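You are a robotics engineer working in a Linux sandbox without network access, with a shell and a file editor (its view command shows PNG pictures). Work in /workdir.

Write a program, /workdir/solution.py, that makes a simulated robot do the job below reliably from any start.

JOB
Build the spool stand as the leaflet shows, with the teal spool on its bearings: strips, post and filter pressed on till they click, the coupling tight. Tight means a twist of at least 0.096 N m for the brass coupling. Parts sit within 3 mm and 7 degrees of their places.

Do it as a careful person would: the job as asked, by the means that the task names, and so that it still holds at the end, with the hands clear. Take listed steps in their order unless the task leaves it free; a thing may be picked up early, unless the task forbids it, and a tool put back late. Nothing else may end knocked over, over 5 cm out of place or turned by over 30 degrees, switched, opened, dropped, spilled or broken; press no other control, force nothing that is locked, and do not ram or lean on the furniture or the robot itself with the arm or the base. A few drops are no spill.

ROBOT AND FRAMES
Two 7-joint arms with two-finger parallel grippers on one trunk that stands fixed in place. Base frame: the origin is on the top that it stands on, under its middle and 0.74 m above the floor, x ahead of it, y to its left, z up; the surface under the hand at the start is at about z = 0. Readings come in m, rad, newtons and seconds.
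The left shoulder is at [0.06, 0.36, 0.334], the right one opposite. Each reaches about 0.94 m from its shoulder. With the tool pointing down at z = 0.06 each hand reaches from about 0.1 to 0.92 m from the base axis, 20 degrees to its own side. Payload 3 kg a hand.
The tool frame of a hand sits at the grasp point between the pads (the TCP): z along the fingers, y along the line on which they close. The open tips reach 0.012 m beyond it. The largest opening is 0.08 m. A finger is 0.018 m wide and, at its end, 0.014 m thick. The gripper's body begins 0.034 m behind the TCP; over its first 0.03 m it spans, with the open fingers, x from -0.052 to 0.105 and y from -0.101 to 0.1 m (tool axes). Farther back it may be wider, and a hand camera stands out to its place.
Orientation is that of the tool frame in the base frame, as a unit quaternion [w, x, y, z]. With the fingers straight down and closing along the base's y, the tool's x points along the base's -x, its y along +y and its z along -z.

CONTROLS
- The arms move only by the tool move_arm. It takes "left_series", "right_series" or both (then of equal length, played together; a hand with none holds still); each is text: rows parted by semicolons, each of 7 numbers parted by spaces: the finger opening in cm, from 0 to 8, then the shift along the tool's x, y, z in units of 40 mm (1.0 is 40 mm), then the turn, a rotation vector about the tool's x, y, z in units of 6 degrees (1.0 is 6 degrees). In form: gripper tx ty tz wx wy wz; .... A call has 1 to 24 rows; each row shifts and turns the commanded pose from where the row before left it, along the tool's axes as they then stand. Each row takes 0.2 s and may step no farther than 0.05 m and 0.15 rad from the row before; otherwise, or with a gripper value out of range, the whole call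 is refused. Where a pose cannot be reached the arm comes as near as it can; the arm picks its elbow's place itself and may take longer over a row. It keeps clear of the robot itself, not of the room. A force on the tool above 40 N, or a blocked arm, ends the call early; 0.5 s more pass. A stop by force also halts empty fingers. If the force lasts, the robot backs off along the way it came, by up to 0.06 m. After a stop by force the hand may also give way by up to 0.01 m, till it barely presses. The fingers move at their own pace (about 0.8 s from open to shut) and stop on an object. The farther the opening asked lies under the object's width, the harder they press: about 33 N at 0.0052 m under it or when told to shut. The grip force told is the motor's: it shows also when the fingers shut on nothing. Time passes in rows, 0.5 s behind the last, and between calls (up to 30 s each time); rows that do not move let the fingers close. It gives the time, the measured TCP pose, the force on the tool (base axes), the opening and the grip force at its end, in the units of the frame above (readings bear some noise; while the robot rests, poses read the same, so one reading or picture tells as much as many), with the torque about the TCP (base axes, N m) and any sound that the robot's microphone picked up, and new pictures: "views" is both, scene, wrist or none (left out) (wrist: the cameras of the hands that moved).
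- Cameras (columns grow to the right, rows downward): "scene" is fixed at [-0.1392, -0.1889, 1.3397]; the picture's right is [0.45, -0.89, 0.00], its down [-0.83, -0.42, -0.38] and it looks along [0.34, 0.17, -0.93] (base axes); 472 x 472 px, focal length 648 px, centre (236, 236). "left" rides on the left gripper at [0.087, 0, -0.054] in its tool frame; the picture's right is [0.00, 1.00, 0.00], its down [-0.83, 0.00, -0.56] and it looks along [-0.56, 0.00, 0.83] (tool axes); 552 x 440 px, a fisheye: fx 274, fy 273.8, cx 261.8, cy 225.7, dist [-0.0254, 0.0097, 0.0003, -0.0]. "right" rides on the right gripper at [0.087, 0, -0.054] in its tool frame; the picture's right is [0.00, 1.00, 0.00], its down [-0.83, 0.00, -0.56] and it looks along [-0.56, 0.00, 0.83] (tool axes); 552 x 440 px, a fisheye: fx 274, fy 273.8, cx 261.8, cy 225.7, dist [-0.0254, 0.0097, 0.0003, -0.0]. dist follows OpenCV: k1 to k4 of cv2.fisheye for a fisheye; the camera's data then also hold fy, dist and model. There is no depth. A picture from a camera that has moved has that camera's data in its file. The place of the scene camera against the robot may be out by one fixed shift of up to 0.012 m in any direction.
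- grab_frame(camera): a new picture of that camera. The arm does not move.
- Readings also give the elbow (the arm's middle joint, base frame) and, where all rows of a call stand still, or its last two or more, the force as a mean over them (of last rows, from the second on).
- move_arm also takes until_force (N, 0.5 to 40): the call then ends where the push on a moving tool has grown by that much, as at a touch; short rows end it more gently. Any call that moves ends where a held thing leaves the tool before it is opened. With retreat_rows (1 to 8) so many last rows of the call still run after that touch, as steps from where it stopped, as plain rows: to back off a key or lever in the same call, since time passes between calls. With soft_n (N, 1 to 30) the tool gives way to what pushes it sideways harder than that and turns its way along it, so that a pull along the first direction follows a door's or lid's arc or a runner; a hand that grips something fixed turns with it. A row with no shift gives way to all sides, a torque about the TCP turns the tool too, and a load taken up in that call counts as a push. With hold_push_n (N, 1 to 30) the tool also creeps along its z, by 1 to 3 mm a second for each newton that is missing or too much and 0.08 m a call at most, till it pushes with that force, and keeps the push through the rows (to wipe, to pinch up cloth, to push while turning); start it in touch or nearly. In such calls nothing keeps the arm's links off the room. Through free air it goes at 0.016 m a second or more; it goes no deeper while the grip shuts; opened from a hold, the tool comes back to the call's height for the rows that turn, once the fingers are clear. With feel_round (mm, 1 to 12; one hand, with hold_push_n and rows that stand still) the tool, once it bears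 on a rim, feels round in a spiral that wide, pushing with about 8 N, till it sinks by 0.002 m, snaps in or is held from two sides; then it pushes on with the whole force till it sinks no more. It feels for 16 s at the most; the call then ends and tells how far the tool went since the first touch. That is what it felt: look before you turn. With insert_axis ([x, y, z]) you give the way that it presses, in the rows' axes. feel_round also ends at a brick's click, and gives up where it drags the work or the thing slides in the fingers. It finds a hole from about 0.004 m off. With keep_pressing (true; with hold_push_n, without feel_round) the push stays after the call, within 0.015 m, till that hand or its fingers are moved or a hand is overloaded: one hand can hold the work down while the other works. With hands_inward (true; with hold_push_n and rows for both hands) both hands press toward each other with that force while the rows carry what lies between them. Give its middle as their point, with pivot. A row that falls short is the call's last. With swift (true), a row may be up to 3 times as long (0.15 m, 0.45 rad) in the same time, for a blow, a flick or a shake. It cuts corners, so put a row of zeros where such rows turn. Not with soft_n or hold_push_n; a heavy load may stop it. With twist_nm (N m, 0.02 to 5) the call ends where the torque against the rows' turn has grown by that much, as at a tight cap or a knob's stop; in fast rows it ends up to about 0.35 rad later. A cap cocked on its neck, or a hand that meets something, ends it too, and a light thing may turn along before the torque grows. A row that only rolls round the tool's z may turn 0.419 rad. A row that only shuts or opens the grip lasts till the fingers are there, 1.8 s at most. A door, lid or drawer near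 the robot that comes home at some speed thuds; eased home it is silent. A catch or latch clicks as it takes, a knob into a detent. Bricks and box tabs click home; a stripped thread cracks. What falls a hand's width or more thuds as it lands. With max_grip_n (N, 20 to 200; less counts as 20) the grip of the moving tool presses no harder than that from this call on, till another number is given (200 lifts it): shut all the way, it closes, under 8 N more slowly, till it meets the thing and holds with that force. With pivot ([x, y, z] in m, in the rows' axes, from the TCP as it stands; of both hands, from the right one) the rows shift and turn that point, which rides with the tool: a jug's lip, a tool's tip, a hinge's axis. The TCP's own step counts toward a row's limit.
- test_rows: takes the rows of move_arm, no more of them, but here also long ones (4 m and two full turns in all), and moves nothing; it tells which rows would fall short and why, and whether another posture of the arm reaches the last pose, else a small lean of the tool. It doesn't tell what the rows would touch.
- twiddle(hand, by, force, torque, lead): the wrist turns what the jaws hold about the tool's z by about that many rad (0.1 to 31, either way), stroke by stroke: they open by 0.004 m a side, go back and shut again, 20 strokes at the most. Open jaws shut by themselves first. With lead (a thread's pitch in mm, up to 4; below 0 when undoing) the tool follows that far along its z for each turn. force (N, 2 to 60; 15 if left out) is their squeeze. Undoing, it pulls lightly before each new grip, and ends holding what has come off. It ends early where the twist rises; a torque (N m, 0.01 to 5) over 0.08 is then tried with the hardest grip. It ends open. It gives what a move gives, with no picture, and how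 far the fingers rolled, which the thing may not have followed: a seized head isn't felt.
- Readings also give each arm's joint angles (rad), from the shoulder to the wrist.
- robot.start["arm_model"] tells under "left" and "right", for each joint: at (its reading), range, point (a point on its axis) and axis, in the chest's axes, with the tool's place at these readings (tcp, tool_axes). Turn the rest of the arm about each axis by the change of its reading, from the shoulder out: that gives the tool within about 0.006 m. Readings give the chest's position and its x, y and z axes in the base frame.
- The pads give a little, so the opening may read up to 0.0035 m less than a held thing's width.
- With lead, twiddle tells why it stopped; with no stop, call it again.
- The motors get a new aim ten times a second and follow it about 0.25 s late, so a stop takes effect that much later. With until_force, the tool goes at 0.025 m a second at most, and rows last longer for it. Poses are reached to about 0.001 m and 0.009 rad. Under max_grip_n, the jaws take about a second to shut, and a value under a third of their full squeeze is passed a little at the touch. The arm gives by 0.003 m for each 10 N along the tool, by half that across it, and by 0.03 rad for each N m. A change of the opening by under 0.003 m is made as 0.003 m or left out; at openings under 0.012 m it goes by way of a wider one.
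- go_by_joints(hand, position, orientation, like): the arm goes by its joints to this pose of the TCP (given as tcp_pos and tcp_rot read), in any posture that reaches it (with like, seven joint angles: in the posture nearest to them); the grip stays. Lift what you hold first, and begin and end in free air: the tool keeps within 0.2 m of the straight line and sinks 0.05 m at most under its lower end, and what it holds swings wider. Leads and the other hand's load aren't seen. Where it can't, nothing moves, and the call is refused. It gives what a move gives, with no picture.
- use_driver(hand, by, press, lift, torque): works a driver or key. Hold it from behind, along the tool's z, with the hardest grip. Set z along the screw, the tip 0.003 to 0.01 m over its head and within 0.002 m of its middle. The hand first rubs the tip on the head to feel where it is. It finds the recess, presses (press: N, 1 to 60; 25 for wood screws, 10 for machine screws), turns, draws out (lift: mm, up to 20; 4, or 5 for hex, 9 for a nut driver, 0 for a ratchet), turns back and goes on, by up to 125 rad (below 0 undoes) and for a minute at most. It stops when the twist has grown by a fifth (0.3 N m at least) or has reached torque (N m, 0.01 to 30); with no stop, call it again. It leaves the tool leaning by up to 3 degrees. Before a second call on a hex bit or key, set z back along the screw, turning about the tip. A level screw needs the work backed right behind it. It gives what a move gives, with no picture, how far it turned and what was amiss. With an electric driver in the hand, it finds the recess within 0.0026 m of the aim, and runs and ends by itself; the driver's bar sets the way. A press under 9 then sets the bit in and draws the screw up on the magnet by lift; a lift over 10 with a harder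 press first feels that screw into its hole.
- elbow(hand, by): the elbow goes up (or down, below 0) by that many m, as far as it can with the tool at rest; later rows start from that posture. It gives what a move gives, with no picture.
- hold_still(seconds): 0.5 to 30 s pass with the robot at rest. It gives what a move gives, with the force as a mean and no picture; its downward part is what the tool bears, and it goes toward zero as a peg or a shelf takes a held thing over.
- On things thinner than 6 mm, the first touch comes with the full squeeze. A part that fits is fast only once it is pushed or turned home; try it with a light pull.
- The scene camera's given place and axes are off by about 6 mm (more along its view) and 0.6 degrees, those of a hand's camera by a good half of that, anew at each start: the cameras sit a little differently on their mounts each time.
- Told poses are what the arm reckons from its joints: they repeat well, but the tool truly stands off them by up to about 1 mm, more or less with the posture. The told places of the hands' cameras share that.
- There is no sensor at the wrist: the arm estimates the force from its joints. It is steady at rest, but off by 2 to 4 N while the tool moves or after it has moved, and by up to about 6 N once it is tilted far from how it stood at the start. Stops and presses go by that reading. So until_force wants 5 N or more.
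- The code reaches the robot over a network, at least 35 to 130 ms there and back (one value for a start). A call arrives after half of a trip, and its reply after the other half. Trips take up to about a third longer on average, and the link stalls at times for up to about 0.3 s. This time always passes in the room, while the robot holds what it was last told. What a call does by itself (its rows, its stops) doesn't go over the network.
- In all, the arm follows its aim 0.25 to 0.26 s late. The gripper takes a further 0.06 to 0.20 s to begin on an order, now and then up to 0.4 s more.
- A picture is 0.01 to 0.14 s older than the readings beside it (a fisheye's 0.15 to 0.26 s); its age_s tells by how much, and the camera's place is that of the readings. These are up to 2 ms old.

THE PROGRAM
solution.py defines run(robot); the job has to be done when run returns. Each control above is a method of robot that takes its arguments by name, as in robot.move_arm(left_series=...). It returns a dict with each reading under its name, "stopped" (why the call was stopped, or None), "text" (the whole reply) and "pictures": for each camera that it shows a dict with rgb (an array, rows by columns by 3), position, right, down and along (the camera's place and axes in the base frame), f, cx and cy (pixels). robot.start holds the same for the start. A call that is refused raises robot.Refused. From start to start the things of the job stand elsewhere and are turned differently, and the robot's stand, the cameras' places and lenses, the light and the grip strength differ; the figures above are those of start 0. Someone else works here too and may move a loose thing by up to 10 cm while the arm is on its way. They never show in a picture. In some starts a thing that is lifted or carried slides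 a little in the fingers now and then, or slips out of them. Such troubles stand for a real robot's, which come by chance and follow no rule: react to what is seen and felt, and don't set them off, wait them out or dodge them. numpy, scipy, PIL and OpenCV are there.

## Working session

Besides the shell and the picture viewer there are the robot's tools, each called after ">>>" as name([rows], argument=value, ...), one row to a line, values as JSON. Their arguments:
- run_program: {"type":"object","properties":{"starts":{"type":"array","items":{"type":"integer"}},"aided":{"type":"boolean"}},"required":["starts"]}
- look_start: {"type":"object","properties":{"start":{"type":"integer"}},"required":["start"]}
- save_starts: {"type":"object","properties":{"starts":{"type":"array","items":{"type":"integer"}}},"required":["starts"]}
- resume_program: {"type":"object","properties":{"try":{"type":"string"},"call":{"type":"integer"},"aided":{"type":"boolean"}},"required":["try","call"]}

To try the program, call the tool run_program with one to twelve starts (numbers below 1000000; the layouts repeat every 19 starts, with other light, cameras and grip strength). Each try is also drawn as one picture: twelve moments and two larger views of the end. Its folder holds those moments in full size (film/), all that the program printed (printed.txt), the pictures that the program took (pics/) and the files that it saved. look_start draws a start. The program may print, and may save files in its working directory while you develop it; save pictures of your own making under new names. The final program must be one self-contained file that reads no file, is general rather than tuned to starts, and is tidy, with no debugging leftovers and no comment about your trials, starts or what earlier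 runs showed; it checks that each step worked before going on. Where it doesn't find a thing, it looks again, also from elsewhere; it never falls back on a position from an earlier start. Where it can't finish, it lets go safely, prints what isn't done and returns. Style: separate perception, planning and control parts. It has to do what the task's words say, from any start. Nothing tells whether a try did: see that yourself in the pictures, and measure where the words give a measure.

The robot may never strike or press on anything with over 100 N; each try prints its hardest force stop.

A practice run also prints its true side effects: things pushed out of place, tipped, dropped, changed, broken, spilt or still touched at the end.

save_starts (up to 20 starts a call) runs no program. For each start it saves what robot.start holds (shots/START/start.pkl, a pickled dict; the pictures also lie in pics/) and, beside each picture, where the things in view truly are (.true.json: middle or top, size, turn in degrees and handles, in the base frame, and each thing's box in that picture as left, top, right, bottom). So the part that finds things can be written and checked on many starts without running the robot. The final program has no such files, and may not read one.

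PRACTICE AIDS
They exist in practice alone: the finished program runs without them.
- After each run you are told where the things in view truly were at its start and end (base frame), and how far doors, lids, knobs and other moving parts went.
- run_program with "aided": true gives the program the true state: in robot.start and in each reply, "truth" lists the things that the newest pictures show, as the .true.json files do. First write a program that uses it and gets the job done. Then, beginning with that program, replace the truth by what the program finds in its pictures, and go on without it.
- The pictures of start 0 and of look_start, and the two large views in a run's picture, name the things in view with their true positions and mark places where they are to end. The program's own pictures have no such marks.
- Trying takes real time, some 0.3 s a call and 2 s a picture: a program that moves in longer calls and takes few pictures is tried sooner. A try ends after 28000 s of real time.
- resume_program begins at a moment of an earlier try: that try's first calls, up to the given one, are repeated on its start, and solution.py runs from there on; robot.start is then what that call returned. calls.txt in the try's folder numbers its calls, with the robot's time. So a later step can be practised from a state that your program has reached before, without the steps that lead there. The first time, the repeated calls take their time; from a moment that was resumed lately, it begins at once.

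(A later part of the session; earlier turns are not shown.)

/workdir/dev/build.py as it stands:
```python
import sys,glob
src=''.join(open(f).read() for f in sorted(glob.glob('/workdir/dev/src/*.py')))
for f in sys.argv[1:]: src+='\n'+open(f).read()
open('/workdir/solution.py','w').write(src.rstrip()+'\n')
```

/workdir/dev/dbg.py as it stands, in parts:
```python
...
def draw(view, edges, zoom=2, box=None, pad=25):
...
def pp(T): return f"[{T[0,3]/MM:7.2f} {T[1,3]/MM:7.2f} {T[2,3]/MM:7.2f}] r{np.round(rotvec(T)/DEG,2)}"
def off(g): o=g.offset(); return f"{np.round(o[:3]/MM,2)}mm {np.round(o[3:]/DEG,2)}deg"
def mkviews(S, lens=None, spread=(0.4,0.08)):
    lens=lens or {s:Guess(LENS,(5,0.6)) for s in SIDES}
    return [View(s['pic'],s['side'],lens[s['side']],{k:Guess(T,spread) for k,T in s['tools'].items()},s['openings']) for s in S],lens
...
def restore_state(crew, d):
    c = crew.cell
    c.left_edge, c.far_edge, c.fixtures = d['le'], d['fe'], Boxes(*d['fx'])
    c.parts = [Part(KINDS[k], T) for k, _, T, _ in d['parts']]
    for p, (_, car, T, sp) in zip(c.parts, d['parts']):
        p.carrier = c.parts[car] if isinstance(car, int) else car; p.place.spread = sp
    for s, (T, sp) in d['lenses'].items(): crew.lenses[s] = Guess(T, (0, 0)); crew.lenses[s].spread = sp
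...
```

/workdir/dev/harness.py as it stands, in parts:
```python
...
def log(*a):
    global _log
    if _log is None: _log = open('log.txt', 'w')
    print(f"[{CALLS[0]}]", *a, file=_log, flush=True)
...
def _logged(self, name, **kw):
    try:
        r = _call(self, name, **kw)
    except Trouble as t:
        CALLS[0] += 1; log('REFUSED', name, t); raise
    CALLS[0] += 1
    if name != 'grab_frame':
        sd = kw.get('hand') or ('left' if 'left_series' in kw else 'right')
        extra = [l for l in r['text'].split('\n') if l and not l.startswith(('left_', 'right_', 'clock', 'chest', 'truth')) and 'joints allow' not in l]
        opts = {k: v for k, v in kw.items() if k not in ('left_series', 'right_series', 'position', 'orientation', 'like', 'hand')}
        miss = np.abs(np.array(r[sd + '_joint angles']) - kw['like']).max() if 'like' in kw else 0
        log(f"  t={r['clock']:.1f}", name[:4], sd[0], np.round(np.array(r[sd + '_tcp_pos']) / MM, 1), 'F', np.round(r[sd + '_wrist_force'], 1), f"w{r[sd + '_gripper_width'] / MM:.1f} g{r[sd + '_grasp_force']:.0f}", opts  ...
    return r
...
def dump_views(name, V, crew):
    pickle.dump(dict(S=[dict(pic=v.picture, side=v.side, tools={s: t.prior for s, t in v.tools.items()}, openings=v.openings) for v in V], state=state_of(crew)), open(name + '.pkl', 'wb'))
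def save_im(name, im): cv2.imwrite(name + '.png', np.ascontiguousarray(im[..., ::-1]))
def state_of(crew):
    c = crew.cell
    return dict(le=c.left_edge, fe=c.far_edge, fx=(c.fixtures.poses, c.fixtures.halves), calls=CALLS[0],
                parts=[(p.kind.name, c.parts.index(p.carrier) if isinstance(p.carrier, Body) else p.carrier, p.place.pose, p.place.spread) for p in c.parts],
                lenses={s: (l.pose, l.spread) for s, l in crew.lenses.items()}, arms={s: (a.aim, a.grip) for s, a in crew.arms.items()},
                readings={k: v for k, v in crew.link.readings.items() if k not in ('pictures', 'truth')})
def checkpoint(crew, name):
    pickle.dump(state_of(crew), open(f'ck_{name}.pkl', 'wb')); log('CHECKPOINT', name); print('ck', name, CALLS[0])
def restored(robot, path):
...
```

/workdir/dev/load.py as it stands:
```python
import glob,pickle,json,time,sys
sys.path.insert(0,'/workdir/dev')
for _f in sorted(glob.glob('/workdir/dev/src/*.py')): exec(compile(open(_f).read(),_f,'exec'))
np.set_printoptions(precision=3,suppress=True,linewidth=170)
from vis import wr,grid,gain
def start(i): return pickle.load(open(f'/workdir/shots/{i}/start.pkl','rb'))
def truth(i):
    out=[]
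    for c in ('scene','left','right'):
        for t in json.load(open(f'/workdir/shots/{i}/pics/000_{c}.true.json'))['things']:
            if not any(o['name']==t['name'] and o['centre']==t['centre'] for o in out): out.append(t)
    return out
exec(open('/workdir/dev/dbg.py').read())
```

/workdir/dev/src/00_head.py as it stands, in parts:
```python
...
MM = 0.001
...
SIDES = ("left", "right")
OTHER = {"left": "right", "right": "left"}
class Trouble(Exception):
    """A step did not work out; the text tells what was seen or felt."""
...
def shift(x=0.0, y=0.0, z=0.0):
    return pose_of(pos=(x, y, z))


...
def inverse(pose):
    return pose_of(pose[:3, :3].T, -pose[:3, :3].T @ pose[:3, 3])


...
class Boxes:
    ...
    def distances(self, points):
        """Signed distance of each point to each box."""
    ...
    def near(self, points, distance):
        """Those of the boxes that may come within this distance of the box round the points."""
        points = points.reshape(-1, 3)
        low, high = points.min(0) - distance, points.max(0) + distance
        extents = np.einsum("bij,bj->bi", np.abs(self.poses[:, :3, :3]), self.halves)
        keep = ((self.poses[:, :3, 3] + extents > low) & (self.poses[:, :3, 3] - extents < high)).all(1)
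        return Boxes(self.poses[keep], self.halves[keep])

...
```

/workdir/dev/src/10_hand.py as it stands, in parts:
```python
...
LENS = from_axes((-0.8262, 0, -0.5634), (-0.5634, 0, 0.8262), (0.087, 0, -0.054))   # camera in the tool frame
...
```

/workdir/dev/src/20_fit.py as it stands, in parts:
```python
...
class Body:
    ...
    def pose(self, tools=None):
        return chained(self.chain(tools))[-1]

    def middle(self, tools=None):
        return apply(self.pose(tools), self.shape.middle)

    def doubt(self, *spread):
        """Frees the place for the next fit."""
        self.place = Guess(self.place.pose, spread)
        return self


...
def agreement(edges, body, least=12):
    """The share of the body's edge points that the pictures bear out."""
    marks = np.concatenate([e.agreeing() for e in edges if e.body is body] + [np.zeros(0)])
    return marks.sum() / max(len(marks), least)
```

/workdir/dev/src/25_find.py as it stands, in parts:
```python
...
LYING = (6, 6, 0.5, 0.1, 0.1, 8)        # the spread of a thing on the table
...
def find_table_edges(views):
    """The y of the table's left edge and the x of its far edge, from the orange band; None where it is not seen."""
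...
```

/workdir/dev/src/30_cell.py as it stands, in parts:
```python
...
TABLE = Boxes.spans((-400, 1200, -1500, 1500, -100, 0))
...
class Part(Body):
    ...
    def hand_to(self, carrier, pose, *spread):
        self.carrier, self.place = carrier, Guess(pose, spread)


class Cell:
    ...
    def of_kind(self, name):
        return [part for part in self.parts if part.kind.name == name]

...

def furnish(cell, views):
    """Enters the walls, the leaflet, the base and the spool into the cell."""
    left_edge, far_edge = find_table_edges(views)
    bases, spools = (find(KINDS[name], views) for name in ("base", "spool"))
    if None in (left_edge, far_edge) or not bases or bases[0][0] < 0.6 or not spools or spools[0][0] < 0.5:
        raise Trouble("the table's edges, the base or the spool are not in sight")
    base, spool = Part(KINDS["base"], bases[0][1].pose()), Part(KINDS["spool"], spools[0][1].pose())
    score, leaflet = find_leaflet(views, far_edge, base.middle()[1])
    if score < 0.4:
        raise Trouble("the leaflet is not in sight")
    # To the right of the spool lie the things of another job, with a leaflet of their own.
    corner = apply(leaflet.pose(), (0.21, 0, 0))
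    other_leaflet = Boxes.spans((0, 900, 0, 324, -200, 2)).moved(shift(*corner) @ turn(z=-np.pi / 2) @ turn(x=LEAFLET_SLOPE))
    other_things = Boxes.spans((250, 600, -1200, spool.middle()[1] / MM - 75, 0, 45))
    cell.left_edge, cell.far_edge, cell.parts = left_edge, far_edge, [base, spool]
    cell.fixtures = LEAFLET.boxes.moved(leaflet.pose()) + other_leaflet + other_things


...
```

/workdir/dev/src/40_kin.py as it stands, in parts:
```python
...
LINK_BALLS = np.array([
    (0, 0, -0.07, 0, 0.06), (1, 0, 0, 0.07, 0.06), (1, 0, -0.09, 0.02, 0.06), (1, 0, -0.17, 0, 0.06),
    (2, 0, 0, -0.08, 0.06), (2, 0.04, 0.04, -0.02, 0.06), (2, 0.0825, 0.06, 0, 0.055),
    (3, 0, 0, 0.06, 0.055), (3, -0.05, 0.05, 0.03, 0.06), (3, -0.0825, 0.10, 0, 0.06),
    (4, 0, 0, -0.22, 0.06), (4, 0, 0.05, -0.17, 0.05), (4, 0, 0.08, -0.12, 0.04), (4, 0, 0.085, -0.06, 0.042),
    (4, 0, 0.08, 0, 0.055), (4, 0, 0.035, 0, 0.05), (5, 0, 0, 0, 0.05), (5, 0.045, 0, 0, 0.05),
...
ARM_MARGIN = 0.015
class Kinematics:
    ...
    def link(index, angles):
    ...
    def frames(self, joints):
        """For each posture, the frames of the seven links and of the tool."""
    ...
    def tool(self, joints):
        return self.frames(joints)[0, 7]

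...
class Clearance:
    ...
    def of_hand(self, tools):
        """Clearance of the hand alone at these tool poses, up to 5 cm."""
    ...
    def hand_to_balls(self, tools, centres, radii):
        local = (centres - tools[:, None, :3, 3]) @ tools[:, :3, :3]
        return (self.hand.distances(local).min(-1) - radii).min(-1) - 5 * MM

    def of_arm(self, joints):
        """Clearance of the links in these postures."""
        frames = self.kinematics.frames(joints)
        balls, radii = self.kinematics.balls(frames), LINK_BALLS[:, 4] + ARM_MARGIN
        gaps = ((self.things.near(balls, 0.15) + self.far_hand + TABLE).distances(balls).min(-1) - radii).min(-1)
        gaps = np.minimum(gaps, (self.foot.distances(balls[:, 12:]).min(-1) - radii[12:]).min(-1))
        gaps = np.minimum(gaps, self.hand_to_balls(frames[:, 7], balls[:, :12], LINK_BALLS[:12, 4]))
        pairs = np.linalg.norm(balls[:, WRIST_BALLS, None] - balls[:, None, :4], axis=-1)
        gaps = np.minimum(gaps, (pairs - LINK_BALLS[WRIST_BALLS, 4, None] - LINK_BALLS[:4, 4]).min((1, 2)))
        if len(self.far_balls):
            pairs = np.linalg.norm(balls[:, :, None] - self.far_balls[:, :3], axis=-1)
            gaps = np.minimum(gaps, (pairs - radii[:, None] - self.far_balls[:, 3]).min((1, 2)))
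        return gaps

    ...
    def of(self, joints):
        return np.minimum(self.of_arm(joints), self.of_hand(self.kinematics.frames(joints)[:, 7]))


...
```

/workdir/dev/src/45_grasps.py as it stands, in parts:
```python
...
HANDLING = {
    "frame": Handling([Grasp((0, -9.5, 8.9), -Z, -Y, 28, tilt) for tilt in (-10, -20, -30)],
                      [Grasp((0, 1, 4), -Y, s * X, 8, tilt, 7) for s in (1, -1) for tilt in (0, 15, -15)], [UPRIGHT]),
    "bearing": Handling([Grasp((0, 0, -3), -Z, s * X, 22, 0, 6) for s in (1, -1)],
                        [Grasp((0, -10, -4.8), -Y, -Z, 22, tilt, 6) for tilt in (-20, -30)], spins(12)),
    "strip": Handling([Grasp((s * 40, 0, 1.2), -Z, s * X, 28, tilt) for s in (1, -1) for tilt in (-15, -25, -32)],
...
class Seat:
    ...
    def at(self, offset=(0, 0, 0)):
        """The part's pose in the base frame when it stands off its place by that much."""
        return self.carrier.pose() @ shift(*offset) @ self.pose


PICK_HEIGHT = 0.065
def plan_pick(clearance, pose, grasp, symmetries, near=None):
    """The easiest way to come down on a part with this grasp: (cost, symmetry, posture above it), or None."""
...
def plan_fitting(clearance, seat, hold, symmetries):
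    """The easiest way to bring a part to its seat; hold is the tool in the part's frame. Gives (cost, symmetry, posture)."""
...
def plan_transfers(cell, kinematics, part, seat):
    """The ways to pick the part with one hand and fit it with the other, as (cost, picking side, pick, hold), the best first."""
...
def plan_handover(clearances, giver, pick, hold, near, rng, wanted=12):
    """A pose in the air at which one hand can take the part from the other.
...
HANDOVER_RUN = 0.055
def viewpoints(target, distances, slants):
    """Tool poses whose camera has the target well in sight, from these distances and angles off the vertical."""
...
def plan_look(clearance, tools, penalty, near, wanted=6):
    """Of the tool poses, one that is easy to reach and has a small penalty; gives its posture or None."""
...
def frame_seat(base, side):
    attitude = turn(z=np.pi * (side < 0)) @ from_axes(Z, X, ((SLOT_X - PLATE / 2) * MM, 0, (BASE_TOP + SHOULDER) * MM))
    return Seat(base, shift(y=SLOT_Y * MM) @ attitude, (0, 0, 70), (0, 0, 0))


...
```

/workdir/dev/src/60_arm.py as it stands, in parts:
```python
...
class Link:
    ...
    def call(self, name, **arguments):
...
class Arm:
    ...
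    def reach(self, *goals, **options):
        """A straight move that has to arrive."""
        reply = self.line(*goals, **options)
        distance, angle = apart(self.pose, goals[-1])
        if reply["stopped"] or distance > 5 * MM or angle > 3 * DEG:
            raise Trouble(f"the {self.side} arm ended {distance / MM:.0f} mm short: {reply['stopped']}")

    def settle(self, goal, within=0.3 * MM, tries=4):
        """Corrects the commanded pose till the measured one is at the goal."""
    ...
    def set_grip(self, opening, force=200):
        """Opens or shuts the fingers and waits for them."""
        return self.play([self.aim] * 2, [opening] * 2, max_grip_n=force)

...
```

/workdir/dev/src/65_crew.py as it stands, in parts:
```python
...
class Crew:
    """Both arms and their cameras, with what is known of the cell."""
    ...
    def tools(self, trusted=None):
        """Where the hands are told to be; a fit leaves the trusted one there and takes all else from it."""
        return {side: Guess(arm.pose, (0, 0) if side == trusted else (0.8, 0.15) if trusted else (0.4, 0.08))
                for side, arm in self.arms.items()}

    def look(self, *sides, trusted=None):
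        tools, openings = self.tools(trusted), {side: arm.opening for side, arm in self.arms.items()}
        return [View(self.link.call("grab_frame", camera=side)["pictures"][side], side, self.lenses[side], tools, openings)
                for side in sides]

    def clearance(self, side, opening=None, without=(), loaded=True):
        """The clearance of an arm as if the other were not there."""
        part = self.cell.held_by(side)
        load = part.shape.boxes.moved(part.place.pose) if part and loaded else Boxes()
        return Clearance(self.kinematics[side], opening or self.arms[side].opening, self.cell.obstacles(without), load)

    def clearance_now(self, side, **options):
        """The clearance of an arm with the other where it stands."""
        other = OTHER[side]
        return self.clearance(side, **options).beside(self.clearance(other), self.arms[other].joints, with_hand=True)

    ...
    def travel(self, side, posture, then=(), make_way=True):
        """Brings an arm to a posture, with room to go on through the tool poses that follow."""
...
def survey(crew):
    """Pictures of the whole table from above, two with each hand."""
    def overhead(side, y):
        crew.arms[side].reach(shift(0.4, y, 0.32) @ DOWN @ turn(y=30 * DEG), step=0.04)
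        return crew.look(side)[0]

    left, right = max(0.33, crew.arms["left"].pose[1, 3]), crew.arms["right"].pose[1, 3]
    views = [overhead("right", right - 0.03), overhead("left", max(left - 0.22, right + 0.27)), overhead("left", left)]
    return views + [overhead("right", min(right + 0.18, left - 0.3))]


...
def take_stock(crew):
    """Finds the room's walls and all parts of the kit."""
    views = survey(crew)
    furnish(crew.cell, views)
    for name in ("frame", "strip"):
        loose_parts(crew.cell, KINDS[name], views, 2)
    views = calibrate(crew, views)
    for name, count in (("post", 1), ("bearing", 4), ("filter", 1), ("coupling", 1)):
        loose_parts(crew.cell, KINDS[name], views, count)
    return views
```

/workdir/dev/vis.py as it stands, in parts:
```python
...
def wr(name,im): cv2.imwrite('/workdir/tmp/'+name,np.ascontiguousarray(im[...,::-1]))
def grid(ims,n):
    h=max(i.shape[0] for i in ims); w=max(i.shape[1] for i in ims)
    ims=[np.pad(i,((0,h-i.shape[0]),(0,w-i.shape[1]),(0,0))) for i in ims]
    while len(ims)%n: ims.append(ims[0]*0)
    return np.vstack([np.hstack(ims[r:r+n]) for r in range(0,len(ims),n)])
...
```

```bash
cd /workdir; cat >> dev/harness.py <<'EOF'
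def guarded(body):
    def run(robot):
        box = {}
        try:
            body(robot, box)
        except Exception as e:
            log(traceback.format_exc()); print('failed:', e)
            if 'crew' in box: checkpoint(box['crew'], 'fail')
    return run
EOF
cat >> dev/load.py <<'EOF'
def offline(path):
    d=pickle.load(open(path,'rb'))
    class R: start=d['readings']
    crew=Crew(R()); restore_state(crew,d)
    for s,(aim,grip) in d['arms'].items(): crew.arms[s].aim,crew.arms[s].grip=aim,grip
    return crew
EOF
cat > dev/x1.py <<'EOF'
@guarded
def run(robot, box):
    crew = box['crew'] = Crew(robot)
    V = take_stock(crew)
    dump_views('stock', V, crew)
    for s in SIDES: log('lens', s, pp(inverse(LENS) @ crew.lenses[s].pose))
    for v in V: log(v.tag, off(v.tools[v.side]))
    for p in crew.cell.parts: log(p.kind.name, np.round(p.middle() / MM, 1))
    checkpoint(crew, 'stock')
EOF
python3 dev/build.py dev/harness.py dev/x1.py
```

```text
(no output)
```

>>> run_program(starts=[15], aided=true)

```text
start 15: the program ran to its end; ended at 8 s after 8 calls; force stops 0; side effects: none; picture: runs/011_start15/film.png
truly, at the start (base frame, m): white stand base middle [0.246, 0.004, 0.007], turned 96.0 degrees; blue side frame middle [0.435, -0.091, 0.012], turned -44.0 degrees; blue side frame middle [0.308, 0.157, 0.012], turned -87.0 degrees; ball bearing middle [0.189, -0.129, 0.015], turned -73.0 degrees; ball bearing middle [0.229, -0.117, 0.015], turned -73.0 degrees; ball bearing middle [0.27, -0.105, 0.015], turned -73.0 degrees; ball bearing middle [0.31, -0.093, 0.015], turned -73.0 degrees; teal filament spool middle [0.333, -0.261, 0.084], turned -10.0 degrees; yellow cover strip middle [0.381, 0.131, 0.005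], turned -88.0 degrees; yellow cover strip middle [0.467, 0.1, 0.005], turned -76.0 degrees; blue guide post middle [0.238, 0.302, 0.01], turned -96.0 degrees; brass coupling middle [0.461, 0.241, 0.009], turned 46.0 degrees; pink dust filter middle [0.23, 0.144, 0.011], turned 8.0 degrees; leaflet middle [0.62, -0.055, 0.133], turned -91.0 degrees; blue radio module middle [0.425, -0.395, 0.007], turned -90.0 degrees; green motor driver middle [0.415, -0.45, 0.011], turned -90.0 degrees
truly, at the end (base frame, m): white stand base middle [0.246, 0.004, 0.007], turned 96.0 degrees; blue side frame middle [0.435, -0.091, 0.012], turned -44.0 degrees; blue side frame middle [0.308, 0.157, 0.012], turned -87.0 degrees; ball bearing middle [0.189, -0.129, 0.015], turned -73.0 degrees; ball bearing middle [0.229, -0.117, 0.015], turned -73.0 degrees; ball bearing middle [0.27, -0.105, 0.015], turned -73.0 degrees; ball bearing middle [0.31, -0.093, 0.015], turned -73.0 degrees; teal filament spool middle [0.333, -0.261, 0.084], turned -10.0 degrees; yellow cover strip middle [0.381, 0.131, 0.005], turned -88.0 degrees; yellow cover strip middle [0.467, 0.1, 0.005], turned -76.0 degrees; blue guide post middle [0.238, 0.302, 0.01], turned -96.0 degrees; brass coupling middle [0.461, 0.241, 0.009], turned 46.0 degrees; pink dust filter middle [0.23, 0.144, 0.011], turned 8.0 degrees; leaflet middle [0.62, -0.055, 0.133], turned -91.0 degrees; grey bearing holder middle [0.249, -0.111, 0.008], turned -73.0 degrees; grey spool chock middle [0.333, -0.261, 0.011], turned -100.0 degrees
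failed: the leaflet is not in sight
ck fail 8
```

```bash
cd /workdir; cat runs/011_start15/log.txt | head -8; ls runs/011_start15/pics; cat > /tmp/a.py <<'EOF'
exec(open('dev/load.py').read())
ims=[cv2.imread(f)[...,::-1] for f in sorted(glob.glob('runs/011_start15/pics/00[1-9]*.png'))]
wr('a.png',grid(ims,2))
a=cv2.imread('runs/011_start15/pics/002_right.png').astype(int); b=cv2.imread('runs/010_start15/pics/002_right.png').astype(int)
print(np.abs(a-b).mean())
print(open('runs/011_start15/pics/002_right.json').read()); print(open('runs/010_start15/pics/002_right.json').read())
EOF
python3 /tmp/a.py
```

```text
[1]   t=1.9 move r [ 400.4 -282.9  320.4] F [1.3 1.9 0.4] w79.9 g0   
[3]   t=3.8 move l [399.8 110.4 320.5] F [-0.5  1.2 -2. ] w79.9 g0   
[5]   t=5.7 move l [399.7 331.4 320.1] F [-0.4  0.4  0.1] w79.9 g0   
[7]   t=7.7 move r [399.6 -72.2 319.9] F [1.9 1.2 0.8] w79.9 g0   
[8] Traceback (most recent call last):
  File "solution.py", line 1507, in run
    body(robot, box)
    ~~~~^^^^^^^^^^^^
000_left.json
000_left.png
000_right.json
000_right.png
000_scene.json
000_scene.png
002_right.json
002_right.png
004_left.json
004_left.png
007_left.json
007_left.png
009_right.json
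009_right.png
0.0
{"position": [0.3502, -0.2828, 0.4095], "right": [-0.0002, 1.0, -0.0017], "down": [0.9972, 0.0003, 0.0757], "along": [0.0757, -0.0016, -0.9972], "f": 274.0, "cx": 261.8, "cy": 225.7, "fy": 273.8, "dist": [-0.0254, 0.0097, 0.0003, -0.0], "model": "fisheye", "age_s": 0.203}
{"position": [0.3502, -0.2828, 0.4095], "right": [-0.0002, 1.0, -0.0017], "down": [0.9972, 0.0003, 0.0757], "along": [0.0757, -0.0016, -0.9972], "f": 274.0, "cx": 261.8, "cy": 225.7, "fy": 273.8, "dist": [-0.0254, 0.0097, 0.0003, -0.0], "model": "fisheye", "age_s": 0.203}
```

View /workdir/tmp/a.png

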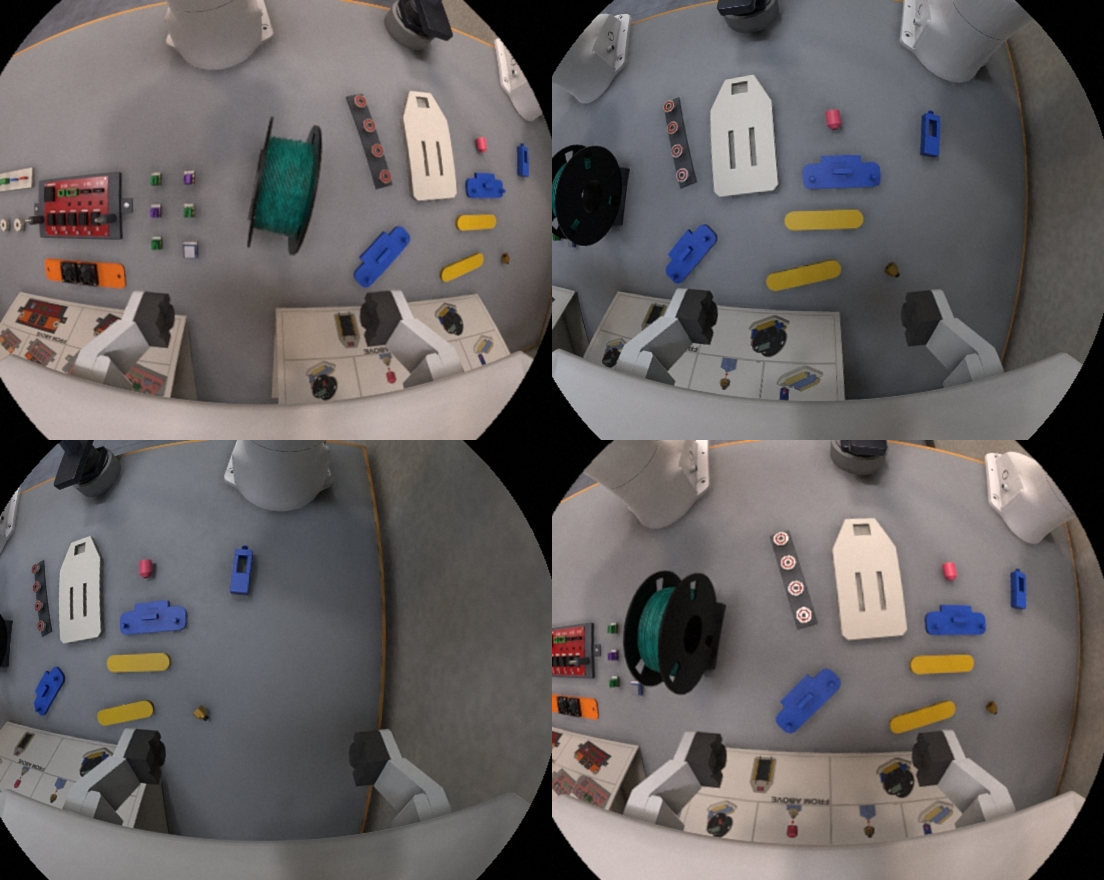

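```bash
cd /workdir; cat dev/mkcells.py dev/x_survey.py; cat > /tmp/a.py <<'EOF'
exec(open('dev/load.py').read())
for i in range(19):
    S=pickle.load(open(f'data/survey{i}.pkl','rb'))
    V,_=mkviews(S)
    print(i,np.round(find_table_edges(V),3),[None if e is None else round(e,3) for e in find_table_edges(V[2:])],[None if e is None else round(e,3) for e in find_table_edges(V[:2])], [t['centre'] for t in truth(i) if t['name']=='leaflet'], [t['yaw'] for t in truth(i) if t['name']=='leaflet'])
EOF
python3 /tmp/a.py
```

```text
exec(open('dev/load.py').read())
out={}
for i in range(19):
    S=pickle.load(open(f'data/survey{i}.pkl','rb')); V,_=mkviews(S)
    cell=Cell(S[0]['tools']); furnish(cell,V[2:])
    for k,n in (('frame',2),('strip',2),('post',1),('bearing',4),('filter',1),('coupling',1)):
        f=loose_parts(cell,KINDS[k],V[2:],n)
        T=truth(i); nm={'frame':'side frame','bearing':'ball bearing'}.get(k,k)
        d=[min([np.linalg.norm(b.middle()[:2]-t['centre'][:2]) for t in T if nm in t['name']],default=9) for b in f]
        if len(f)<n or max(d)>0.012: print(i,k,d,[np.round(b.middle(),3) for b in f])
    out[i]=dict(le=cell.left_edge,fe=cell.far_edge,fx=(cell.fixtures.poses,cell.fixtures.halves),parts=[(p.kind.name,p.pose()) for p in cell.parts])
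pickle.dump(out,open('data/cells.pkl','wb'))
import pickle, time
def keep(name, obj): pickle.dump(obj, open(name, 'wb'))
def shot(link, arms, side):
    p = link.call('grab_frame', camera=side)['pictures'][side]
    return dict(pic=p, side=side, tools={s: arms[s].pose for s in SIDES}, openings={s: arms[s].opening for s in SIDES})
def run(robot):
    link = Link(robot); arms = {s: Arm(link, s) for s in SIDES}
    S = [dict(pic=robot.start['pictures'][s], side=s, tools={k: arms[k].pose for k in SIDES}, openings={k: 0.08 for k in SIDES}) for s in SIDES]
    yl = max(0.33, arms['left'].pose[1, 3]); yr = arms['right'].pose[1, 3]
    def at(x, y, z=0.32, tilt=30): return shift(x, y, z) @ DOWN @ turn(y=tilt * DEG)
    arms['right'].reach(at(0.40, yr - 0.03), step=0.04); S.append(shot(link, arms, 'right'))
    arms['left'].reach(at(0.40, yl), step=0.04); S.append(shot(link, arms, 'left'))
    arms['left'].reach(at(0.40, max(yl - 0.22, yr + 0.27)), step=0.04); S.append(shot(link, arms, 'left'))
    arms['left'].reach(at(0.40, yl), step=0.04)
    arms['right'].reach(at(0.40, min(yr + 0.18, yl - 0.3)), step=0.04); S.append(shot(link, arms, 'right'))
    print(link.readings['clock'], arms['left'].joints, arms['right'].joints)
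    keep('survey.pkl', S)
0 [0.524 0.735] [np.float64(0.524), np.float64(0.733)] [np.float64(0.524), np.float64(0.735)] [[0.618, 0.005, 0.133]] [-92.0]
1 [0.535 0.741] [np.float64(0.536), np.float64(0.743)] [np.float64(0.534), np.float64(0.74)] [[0.634, -0.02, 0.133]] [-90.0]
2 [0.528 0.739] [np.float64(0.528), np.float64(0.738)] [np.float64(0.528), np.float64(0.74)] [[0.623, -0.024, 0.133]] [-91.0]
3 [0.528 0.737] [np.float64(0.529), np.float64(0.728)] [np.float64(0.527), np.float64(0.738)] [[0.617, -0.002, 0.133]] [-91.0]
4 [0.532 0.736] [np.float64(0.532), np.float64(0.736)] [np.float64(0.532), np.float64(0.738)] [] []
5 [0.532 0.742] [np.float64(0.533), np.float64(0.746)] [np.float64(0.532), np.float64(0.74)] [[0.634, -0.02, 0.133]] [-90.0]
6 [0.532 0.74 ] [np.float64(0.532), np.float64(0.744)] [np.float64(0.532), np.float64(0.74)] [[0.634, -0.02, 0.133]] [-90.0]
7 [0.532 0.746] [np.float64(0.531), np.float64(0.747)] [np.float64(0.532), np.float64(0.745)] [[0.619, -0.019, 0.133]] [-89.0]
8 [0.629 0.74 ] [np.float64(0.629), np.float64(0.741)] [np.float64(0.631), np.float64(0.74)] [[0.62, 0.073, 0.133]] [-88.0]
9 [0.573 0.692] [np.float64(0.573), np.float64(0.691)] [np.float64(0.578), np.float64(0.693)] [[0.573, 0.075, 0.133]] [-91.0]
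10 [0.531 0.74 ] [np.float64(0.532), np.float64(0.744)] [np.float64(0.531), np.float64(0.739)] [[0.612, 0.022, 0.133]] [-90.0]
11 [0.532 0.735] [np.float64(0.532), np.float64(0.735)] [np.float64(0.532), np.float64(0.736)] [[0.626, 0.007, 0.133]] [-88.0]
12 [0.527 0.742] [np.float64(0.527), np.float64(0.743)] [np.float64(0.527), np.float64(0.744)] [[0.623, -0.049, 0.133]] [-93.0]
13 [0.533 0.691] [np.float64(0.533), np.float64(0.69)] [np.float64(0.537), np.float64(0.692)] [[0.568, -0.013, 0.133]] [-90.0]
14 [0.535 0.742] [np.float64(0.535), np.float64(0.742)] [np.float64(0.533), np.float64(0.743)] [[0.622, -0.036, 0.133]] [-90.0]
15 [0.524 0.736] [np.float64(0.524), np.float64(0.692)] [np.float64(0.523), np.float64(0.737)] [[0.62, -0.055, 0.133]] [-91.0]
16 [0.525 0.743] [np.float64(0.525), np.float64(0.746)] [np.float64(0.524), np.float64(0.742)] [[0.615, -0.025, 0.133]] [-92.0]
17 [0.923 0.738] [np.float64(0.923), np.float64(0.739)] [np.float64(0.924), np.float64(0.737)] [[0.626, 0.409, 0.133], [0.634, -0.22, 0.133]] [-89.0, -90.0]
18 [0.528 0.74 ] [np.float64(0.528), np.float64(0.74)] [np.float64(0.527), np.float64(0.74)] [] []
```

```bash
cd /workdir; python3 - <<'EOF'
import re
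p='dev/src/65_crew.py'; s=open(p).read()
s=s.replace('''    def look(self, *sides, trusted=None):
        tools, openings = self.tools(trusted), {side: arm.opening for side, arm in self.arms.items()}
''','''    def look(self, *sides, trusted=None):
        """New views from these hands, taken once the arms have come to rest."""
        self.link.call("hold_still", seconds=0.5)
        tools, openings = self.tools(trusted), {side: arm.opening for side, arm in self.arms.items()}
''')
s=s.replace('''    left, right = max(0.33, crew.arms["left"].pose[1, 3]), crew.arms["right"].pose[1, 3]
    views = [overhead("right", right - 0.03), overhead("left", max(left - 0.22, right + 0.27)), overhead("left", left)]
    return views + [overhead("right", min(right + 0.18, left - 0.3))]
''','''    left, right = max(0.33, crew.arms["left"].pose[1, 3]), crew.arms["right"].pose[1, 3]
    views = [overhead("right", right - 0.03), overhead("left", max(left - 0.22, right + 0.27)), overhead("left", left)]
    return views + [overhead("right", min(right + 0.18, left - 0.3))]
''')
s=s.replace('''    views = survey(crew)
    furnish(crew.cell, views)
''','''    first = crew.look(*SIDES)
    views = survey(crew)
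    furnish(crew.cell, views, first)
''')
open(p,'w').write(s)
p='dev/src/30_cell.py'; s=open(p).read()
s=s.replace('''def furnish(cell, views):
    """Enters the walls, the leaflet, the base and the spool into the cell."""
    left_edge, far_edge = find_table_edges(views)
''','''def furnish(cell, views, far_views):
    """Enters the walls, the leaflet, the base and the spool into the cell."""
    left_edge, far_edge = find_table_edges(views + far_views)
''')
open(p,'w').write(s)
p='dev/harness.py'; s=open(p).read()
s=s.replace("if name != 'grab_frame':","if name not in ('grab_frame', 'hold_still'):")
open(p,'w').write(s)
EOF
sed -i 's/furnish(cell,V\[2:\])/furnish(cell,V[2:],V[:2])/' dev/mkcells.py
python3 dev/build.py dev/harness.py dev/x1.py
```

```text
(no output)
```

>>> run_program(starts=[15], aided=true)

```text
start 15: the program ran to its end; ended at 19 s after 16 calls; force stops 0; side effects: none; picture: runs/012_start15/film.png
truly, at the start (base frame, m): white stand base middle [0.246, 0.004, 0.007], turned 96.0 degrees; blue side frame middle [0.435, -0.091, 0.012], turned -44.0 degrees; blue side frame middle [0.308, 0.157, 0.012], turned -87.0 degrees; ball bearing middle [0.189, -0.129, 0.015], turned -73.0 degrees; ball bearing middle [0.229, -0.117, 0.015], turned -73.0 degrees; ball bearing middle [0.27, -0.105, 0.015], turned -73.0 degrees; ball bearing middle [0.31, -0.093, 0.015], turned -73.0 degrees; teal filament spool middle [0.333, -0.261, 0.084], turned -10.0 degrees; yellow cover strip middle [0.381, 0.131, 0.005], turned -88.0 degrees; yellow cover strip middle [0.467, 0.1, 0.005], turned -76.0 degrees; blue guide post middle [0.238, 0.302, 0.01], turned -96.0 degrees; brass coupling middle [0.461, 0.241, 0.009],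 turned 46.0 degrees; pink dust filter middle [0.23, 0.144, 0.011], turned 8.0 degrees; leaflet middle [0.62, -0.055, 0.133], turned -91.0 degrees; blue radio module middle [0.425, -0.395, 0.007], turned -90.0 degrees; green motor driver middle [0.415, -0.45, 0.011], turned -90.0 degrees
truly, at the end (base frame, m): white stand base middle [0.246, 0.004, 0.007], turned 96.0 degrees; blue side frame middle [0.435, -0.091, 0.012], turned -44.0 degrees; blue side frame middle [0.308, 0.157, 0.012], turned -87.0 degrees; ball bearing middle [0.189, -0.129, 0.015], turned -73.0 degrees; ball bearing middle [0.229, -0.117, 0.015], turned -73.0 degrees; ball bearing middle [0.27, -0.105, 0.015], turned -73.0 degrees; ball bearing middle [0.31, -0.093, 0.015], turned -73.0 degrees; teal filament spool middle [0.333, -0.261, 0.084], turned -10.0 degrees; yellow cover strip middle [0.381, 0.131, 0.005], turned -88.0 degrees; yellow cover strip middle [0.467, 0.1, 0.005], turned -76.0 degrees; blue guide post middle [0.238, 0.302, 0.01], turned -96.0 degrees; brass coupling middle [0.461, 0.241, 0.009], turned 46.0 degrees; pink dust filter middle [0.23, 0.144, 0.011], turned 8.0 degrees; leaflet middle [0.62, -0.055, 0.133], turned -91.0 degrees; grey spool chock middle [0.333, -0.261, 0.011], turned -100.0 degrees; blue radio module middle [0.425, -0.395, 0.007], turned -90.0 degrees
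failed: the left arm finds no free way
ck fail 16
```

```bash
cd /workdir; cat runs/012_start15/log.txt | head -12; cat > /tmp/a.py <<'EOF'
exec(open('dev/load.py').read())
crew=offline('runs/012_start15/ck_fail.pkl')
c=crew.cell; print(c.left_edge,c.far_edge)
base=c.of_kind('base')[0]
for s in SIDES: print(s,crew.arms[s].joints, crew.clearance_now(s).of(crew.arms[s].joints), crew.clearance_now(s).of_arm(crew.arms[s].joints))
cl=crew.clearance('left')
q=plan_look(cl,viewpoints(base.middle(),(0.15,0.2,0.27),(5,20)),lambda t:8*t[2,3],crew.arms['left'].joints)
print(q,pp(crew.kinematics['left'].tool(q)))
now=crew.clearance_now('left')
st=np.linspace(crew.arms['left'].joints,q,15)
print(now.of_arm(st)); print(now.of_hand(crew.kinematics['left'].frames(st)[:,7]))
EOF
python3 /tmp/a.py
```

```text
[4]   t=3.1 move r [ 400.4 -283.   320.5] F [2.8 2.6 0.5] w79.9 g0   
[7]   t=6.1 move l [399.6 110.2 320.3] F [ 0.   0.  -0.7] w79.9 g0   
[10]   t=9.1 move l [399.9 331.2 319.4] F [ 0.7 -0.1  0.3] w79.9 g0   
[13]   t=12.3 move r [399.  -72.1 320. ] F [ 0.7  0.  -1.8] w79.9 g0   
[16]   t=19.3 go_b r [ 423.8 -198.7  398.6] F [ 0.9  1.8 -0.2] w79.9 g0   
[16] Traceback (most recent call last):
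  File "solution.py", line 1510, in run
    body(robot, box)
    ~~~~^^^^^^^^^^^^
  File "solution.py", line 1519, in run
    V = take_stock(crew)
  File "solution.py", line 1443, in take_stock
0.5239677397740334 0.7364769243921991
left [ 0.072 -0.274 -0.005  2.361  0.031  1.578  0.061] [0.024] [0.024]
right [ 0.298 -0.201  0.023  2.086  0.176  1.719  0.349] [0.05] [0.099]
[0.87  0.362 0.168 2.38  0.135 0.888 0.232] [ 239.19    4.43   58.04] r[ -52.05 -143.01  -13.46]
[0.024 0.024 0.025 0.026 0.027 0.028 0.03  0.031 0.033 0.035 0.038 0.04  0.043 0.046 0.049]
[0.05  0.05  0.05  0.05  0.05  0.05  0.05  0.05  0.05  0.05  0.05  0.05  0.05  0.048 0.029]
```

```bash
cd /workdir; cat > /tmp/a.py <<'EOF'
exec(open('dev/load.py').read())
crew=offline('runs/012_start15/ck_fail.pkl')
self=crew.clearance_now('left'); joints=crew.arms['left'].joints
frames = self.kinematics.frames(joints)
balls, radii = self.kinematics.balls(frames), LINK_BALLS[:, 4] + ARM_MARGIN
print(((self.things.near(balls, 0.15) + self.far_hand + TABLE).distances(balls).min(-1) - radii))
print((self.foot.distances(balls[:, 12:]).min(-1) - radii[12:]))
print(self.hand_to_balls(frames[:, 7], balls[:, :12], LINK_BALLS[:12, 4]))
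EOF
python3 /tmp/a.py
```

```text
[[0.164 0.024 0.072 0.09  0.089 0.051 0.038 0.158 0.127 0.101 0.105 0.068 0.051 0.048 0.043 0.093 0.128 0.131 0.131 0.133 0.136 0.135 0.175]]
[[0.327 0.334 0.338 0.342 0.341 0.358 0.416 0.37  0.319 0.309 0.309]]
[0.136]
```

```bash
cd /workdir; python3 - <<'EOF'
p='dev/src/40_kin.py'; s=open(p).read()
s=s.replace('''.distances(balls).min(-1) - radii).min(-1)
        gaps = np.minimum(gaps, (self.foot''','''.distances(balls[:, 2:]).min(-1) - radii[2:]).min(-1)
        gaps = np.minimum(gaps, (self.foot''')
open(p,'w').write(s)
EOF
python3 dev/build.py dev/harness.py dev/x1.py
```

```text
(no output)
```

>>> run_program(starts=[15], aided=true)

```text
start 15: the program ran to its end; ended at 53 s after 41 calls; force stops 0; side effects: none; picture: runs/013_start15/film.png
truly, at the start (base frame, m): white stand base middle [0.246, 0.004, 0.007], turned 96.0 degrees; blue side frame middle [0.435, -0.091, 0.012], turned -44.0 degrees; blue side frame middle [0.308, 0.157, 0.012], turned -87.0 degrees; ball bearing middle [0.189, -0.129, 0.015], turned -73.0 degrees; ball bearing middle [0.229, -0.117, 0.015], turned -73.0 degrees; ball bearing middle [0.27, -0.105, 0.015], turned -73.0 degrees; ball bearing middle [0.31, -0.093, 0.015], turned -73.0 degrees; teal filament spool middle [0.333, -0.261, 0.084], turned -10.0 degrees; yellow cover strip middle [0.381, 0.131, 0.005], turned -88.0 degrees; yellow cover strip middle [0.467, 0.1, 0.005], turned -76.0 degrees; blue guide post middle [0.238, 0.302, 0.01], turned -96.0 degrees; brass coupling middle [0.461, 0.241, 0.009], turned 46.0 degrees; pink dust filter middle [0.23, 0.144, 0.011], turned 8.0 degrees; leaflet middle [0.62, -0.055, 0.133], turned -91.0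 degrees; blue radio module middle [0.425, -0.395, 0.007], turned -90.0 degrees; green motor driver middle [0.415, -0.45, 0.011], turned -90.0 degrees
truly, at the end (base frame, m): white stand base middle [0.246, 0.004, 0.007], turned 96.0 degrees; blue side frame middle [0.435, -0.091, 0.012], turned -44.0 degrees; blue side frame middle [0.308, 0.157, 0.012], turned -87.0 degrees; ball bearing middle [0.189, -0.129, 0.015], turned -73.0 degrees; ball bearing middle [0.229, -0.117, 0.015], turned -73.0 degrees; ball bearing middle [0.27, -0.105, 0.015], turned -73.0 degrees; ball bearing middle [0.31, -0.093, 0.015], turned -73.0 degrees; teal filament spool middle [0.333, -0.261, 0.084], turned -10.0 degrees; yellow cover strip middle [0.381, 0.131, 0.005], turned -88.0 degrees; yellow cover strip middle [0.467, 0.1, 0.005], turned -76.0 degrees; brass coupling middle [0.461, 0.241, 0.009], turned 46.0 degrees; pink dust filter middle [0.23, 0.144, 0.011], turned 8.0 degrees; grey bearing holder middle [0.249, -0.111, 0.008], turned -73.0 degrees; grey spool chock middle [0.333, -0.261, 0.011], turned -100.0 degrees; leaflet middle [0.62, -0.055, 0.133], turned -91.0 degrees; purple motor driver middle [0.315, -0.395, 0.011], turned -90.0 degrees
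ck stock 41
```

```bash
cd /workdir; cat runs/013_start15/log.txt
```

```text
[4]   t=3.1 move r [ 399.5 -282.9  319.7] F [3.1 2.7 0.4] w79.9 g0   
[7]   t=6.1 move l [400.2 109.9 319.7] F [ 0.1  0.3 -1. ] w79.9 g0   
[10]   t=9.3 move l [399.5 330.7 319.9] F [0.5 0.4 0.3] w79.9 g0   
[13]   t=12.3 move r [399.9 -72.2 320.1] F [ 1.5  0.7 -1.4] w79.9 g0   
[16]   t=19.6 go_b r [ 423.6 -198.5  399. ] F [-0.6  2.2 -0.4] w79.9 g0   
[17]   t=21.1 go_b l [383.7 142.8 191.3] F [ 1.3  1.6 -0.9] w79.9 g0  miss0.16 
[18]   t=22.7 go_b l [239.3   4.5  58.1] F [ 0.7  0.4 -0.7] w79.9 g0   
[21]   t=26.8 go_b l [439.1 141.8 222.9] F [ 2.5 -0.8 -2.5] w79.9 g0   
[22]   t=28.4 go_b l [258.9  17.9  52.5] F [0.7 0.9 0.3] w79.9 g0   
[25]   t=31.2 go_b l [ 248.6 -145.6  271. ] F [ 1.2  0.4 -1.5] w79.9 g0   
[26]   t=33.6 go_b l [250.3 -13.   54. ] F [ 0.6  0.  -0.4] w79.9 g0   
[29]   t=36.6 go_b l [458.4 103.2 166. ] F [ 0.8 -1.3 -1.4] w79.9 g0   
[30]   t=39.0 go_b l [527.1 297.3 301.2] F [ 1.8  0.8 -1.3] w79.9 g0   
[31]   t=40.9 go_b r [239.1   1.4  58.2] F [1.7 1.6 3.6] w79.9 g0   
[34]   t=44.0 go_b r [557.  -42.1 407.2] F [-1.8 -2.   1.9] w79.9 g0   
[35]   t=46.1 go_b r [258.6 -12.5  52.4] F [-1.4  0.1  3.5] w79.9 g0   
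[38]   t=50.5 go_b r [378.4 111.5 459.3] F [-1.9 -1.4  1.4] w79.9 g0   
[39]   t=52.2 go_b r [250.   19.9  53.8] F [-0.6  0.7  1.1] w79.9 g0   
[41] lens left [   1.92    2.96   -3.74] r[-0.1   0.21 -0.28]
[41] lens right [  -2.07    2.39   -2.60] r[-0.13 -0.1   0.03]
[41] 0006_right [0.01 0.01 0.15]mm [ 0.04 -0.01  0.01]deg
[41] 0009_left [0.25 0.6  0.41]mm [ 0.1  -0.02  0.01]deg
[41] 0012_left [0.11 0.29 0.21]mm [0.01 0.02 0.  ]deg
[41] 0015_right [ 0.06 -0.17  0.26]mm [-0.02 -0.01 -0.01]deg
[41] 0020_left [-0.37 -0.09 -0.24]mm [-0.03  0.01  0.05]deg
[41] 0024_left [-0.22  0.19 -0.27]mm [ 0.    0.02 -0.04]deg
[41] 0028_left [ 0.24  0.14 -0.1 ]mm [-0.01 -0.04 -0.04]deg
[41] 0033_right [ 0.06 -0.18 -0.13]mm [ 0.01  0.03 -0.05]deg
[41] 0037_right [ 0.01 -0.47 -0.12]mm [ 0.04 -0.04  0.02]deg
[41] 0041_right [-0.24 -0.36 -0.14]mm [0.   0.01 0.  ]deg
[41] base [245.8   4.    6.6]
[41] spool [ 329.9 -261.6   83.6]
[41] frame [307.9 157.4  11.6]
[41] frame [435.8 -91.3  11.9]
[41] strip [381.  131.1   4.4]
[41] strip [467.2 100.1   4. ]
[41] post [237.7 303.9   9.8]
[41] bearing [ 269.4 -104.7   14.4]
[41] bearing [310.1 -92.5  14.5]
[41] bearing [ 188.8 -129.1   14.4]
[41] bearing [ 229.5 -116.6   14.4]
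[41] filter [228.3 144.9  10.9]
[41] coupling [461.  242.    8.9]
[41] CHECKPOINT stock
```

```bash
cd /workdir; cat > dev/src/70_skills.py <<'EOF'
# ======================================================================================
# Control: picking up, handing over and bringing to a seat
# ======================================================================================

IN_HAND = (2, 0.4, 2, 1.5, 4, 1.5)      # the spread of a thing between the pads


def measure(crew, sides, *bodies, trusted=None, reaches=(9, 5, 2.5, 2)):
    """Takes pictures and fits the bodies to them; gives how well each is borne out."""
    edges = fit(crew.look(*sides, trusted=trusted), bodies, crew.cell.parts, reaches)
    return [agreement(edges, body) for body in bodies]


def grip(crew, side, part, grasp):
    """Shuts the fingers on the part and checks its width."""
    arm = crew.arms[side]
    arm.set_grip(0)
    if abs(arm.opening - grasp.width + 1.5 * MM) > 3.5 * MM:
        raise Trouble(f"the {side} hand shut to {arm.opening / MM:.1f} mm on the {part.kind.name}")


def pick_up(crew, side, part, grasp):
    arm = crew.arms[side]
    clearance = crew.clearance(side, grasp.opening, [part])
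    plan = plan_pick(clearance, part.pose(), grasp, HANDLING[part.kind.name].symmetries, arm.joints)
    if not plan:
        raise Trouble(f"the {side} hand cannot get at the {part.kind.name}")
    _, symmetry, posture = plan
    part.hand_to(None, part.pose() @ symmetry, *LYING)
    arm.set_grip(grasp.opening)
    crew.travel(side, posture, then=[part.pose() @ grasp.pose])
    for height in (PICK_HEIGHT, 0.025):
        arm.reach(shift(z=height) @ part.pose() @ grasp.pose)
        if measure(crew, [side], part.doubt(*LYING), trusted=side)[0] < 0.4:
            raise Trouble(f"the {part.kind.name} is not where it was")
    goal = part.pose() @ grasp.pose
    arm.reach(shift(z=0.025) @ goal, goal, step=0.005, until_force=10)
    arm.settle(goal)
    grip(crew, side, part, grasp)
    part.hand_to(side, inverse(grasp.pose), *IN_HAND)
    arm.reach(shift(z=0.02) @ goal, step=0.005)
    arm.reach(shift(z=PICK_HEIGHT) @ goal)
    if measure(crew, [side], part)[0] < 0.4:
        raise Trouble(f"the {part.kind.name} is not in the hand")


def hand_over(crew, giver, part, pick, hold):
    taker = OTHER[giver]
    give, take = crew.arms[giver], crew.arms[taker]
    clearances = {giver: crew.clearance(giver), taker: crew.clearance(taker, hold.opening)}
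    plan = plan_handover(clearances, giver, pick, hold, np.array([0.36, 0, 0.24]), crew.rng)
    if not plan:
        raise Trouble("there is no room for a hand-over")
    _, pose, giving, taking = plan
    take.set_grip(hold.opening)
    crew.travel(giver, giving)
    crew.travel(taker, taking, make_way=False)
    for distance in (HANDOVER_RUN, 0.028):
        take.reach(part.pose(crew.tools()) @ hold.pose @ shift(z=-distance))
        views = crew.look(*SIDES, trusted=taker)
        if agreement(fit(views, [part.doubt(*IN_HAND)], crew.cell.parts), part) < 0.4:
            raise Trouble(f"the {part.kind.name} is not in the hand")
    goal = part.pose(views[0].tools) @ hold.pose
    take.reach(goal @ shift(z=-0.028), goal, step=0.005, until_force=10)
    take.settle(goal)
    grip(crew, taker, part, hold)
    part.hand_to(taker, inverse(hold.pose), *IN_HAND)
    give.set_grip(pick.opening + 4 * MM)
    give.reach(give.aim @ shift(z=-0.02), step=0.005)
    give.reach(give.aim @ shift(z=0.02 - HANDOVER_RUN))
    if measure(crew, SIDES, part, trusted=taker)[0] < 0.4:
        raise Trouble(f"the {part.kind.name} is not in the hand")


def bring(crew, side, part, seat):
    """Takes the held part to the start of its way to the seat."""
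    clearance = crew.clearance(side, loaded=False)
    plan = plan_fitting(clearance, seat, inverse(part.place.pose), HANDLING[part.kind.name].symmetries)
    if not plan:
        raise Trouble(f"the {side} hand cannot bring the {part.kind.name} to its place")
    _, symmetry, posture = plan
    part.hand_to(side, part.place.pose @ inverse(symmetry), *IN_HAND)
    crew.travel(side, posture, then=[seat.at(offset) @ inverse(part.place.pose) for offset in seat.way[1:]])
EOF
cat >> dev/harness.py <<'EOF'
_fit = fit
SAVE_FITS = [True]
def fit(views, bodies, others=(), reaches=(9, 5, 2.5, 2)):
    edges = _fit(views, bodies, others, reaches)
    import inspect
    who = [f.function for f in inspect.stack()[1:4]]
    if SAVE_FITS[0] and 'find' not in who and 'find_leaflet' not in who and len(views) <= 4 and all(hasattr(v, 'tag') for v in views):
        os.makedirs('fits', exist_ok=True)
        for v in views:
            try: save_im('fits/' + v.tag, draw(v, edges, 560))
            except Exception as e: log('draw', e)
        pickle.dump(dict(S=[dict(pic=v.picture, side=v.side, tools={s: t.prior for s, t in v.tools.items()}, openings=v.openings) for v in views], state=state_of(CREW[0])), open('fits/' + views[-1].tag + '.pkl', 'wb'))
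        for b in bodies: log('   fit', getattr(getattr(b, 'kind', None), 'name', '?'), f"{agreement(edges, b):.2f}", f"n{sum(len(e.index) for e in edges if e.body is b)}", off(b.place))
        if len(views) > 1: log('   tools', *[s[0] + off(t) for s, t in views[-1].tools.items() if t.spread.max() > 1e-6])
    return edges
CREW = [None]
_Crew = Crew.__init__
def _cinit(self, robot):
    _Crew(self, robot); CREW[0] = self
Crew.__init__ = _cinit
def true_of(crew, word):
    return [(t['centre'], t['yaw'], t['tilt']) for t in crew.link.readings.get('truth', []) if word in t['name']]
EOF
cat > dev/x1.py <<'EOF'
@guarded
def run(robot, box):
    crew = box['crew'] = restored(robot, '/workdir/runs/013_start15/ck_stock.pkl')
    cell = crew.cell; base = cell.of_kind('base')[0]
    part, seat = cell.of_kind('frame')[0], frame_seat(base, 1)
    _, side, pick, hold = plan_transfers(cell, crew.kinematics, part, seat)[0]
    log(side, pick.tilt, hold.tilt)
    pick_up(crew, side, part, pick)
    checkpoint(crew, 'picked')
    hand_over(crew, side, part, pick, hold)
    checkpoint(crew, 'handed')
    bring(crew, OTHER[side], part, seat)
    checkpoint(crew, 'brought')
EOF
python3 dev/build.py dev/harness.py dev/x1.py; tail -3 runs/013_start15/calls.txt
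```

```text
39 52.2 s go_by_joints
40 53.3 s hold_still
41 53.4 s grab_frame
```

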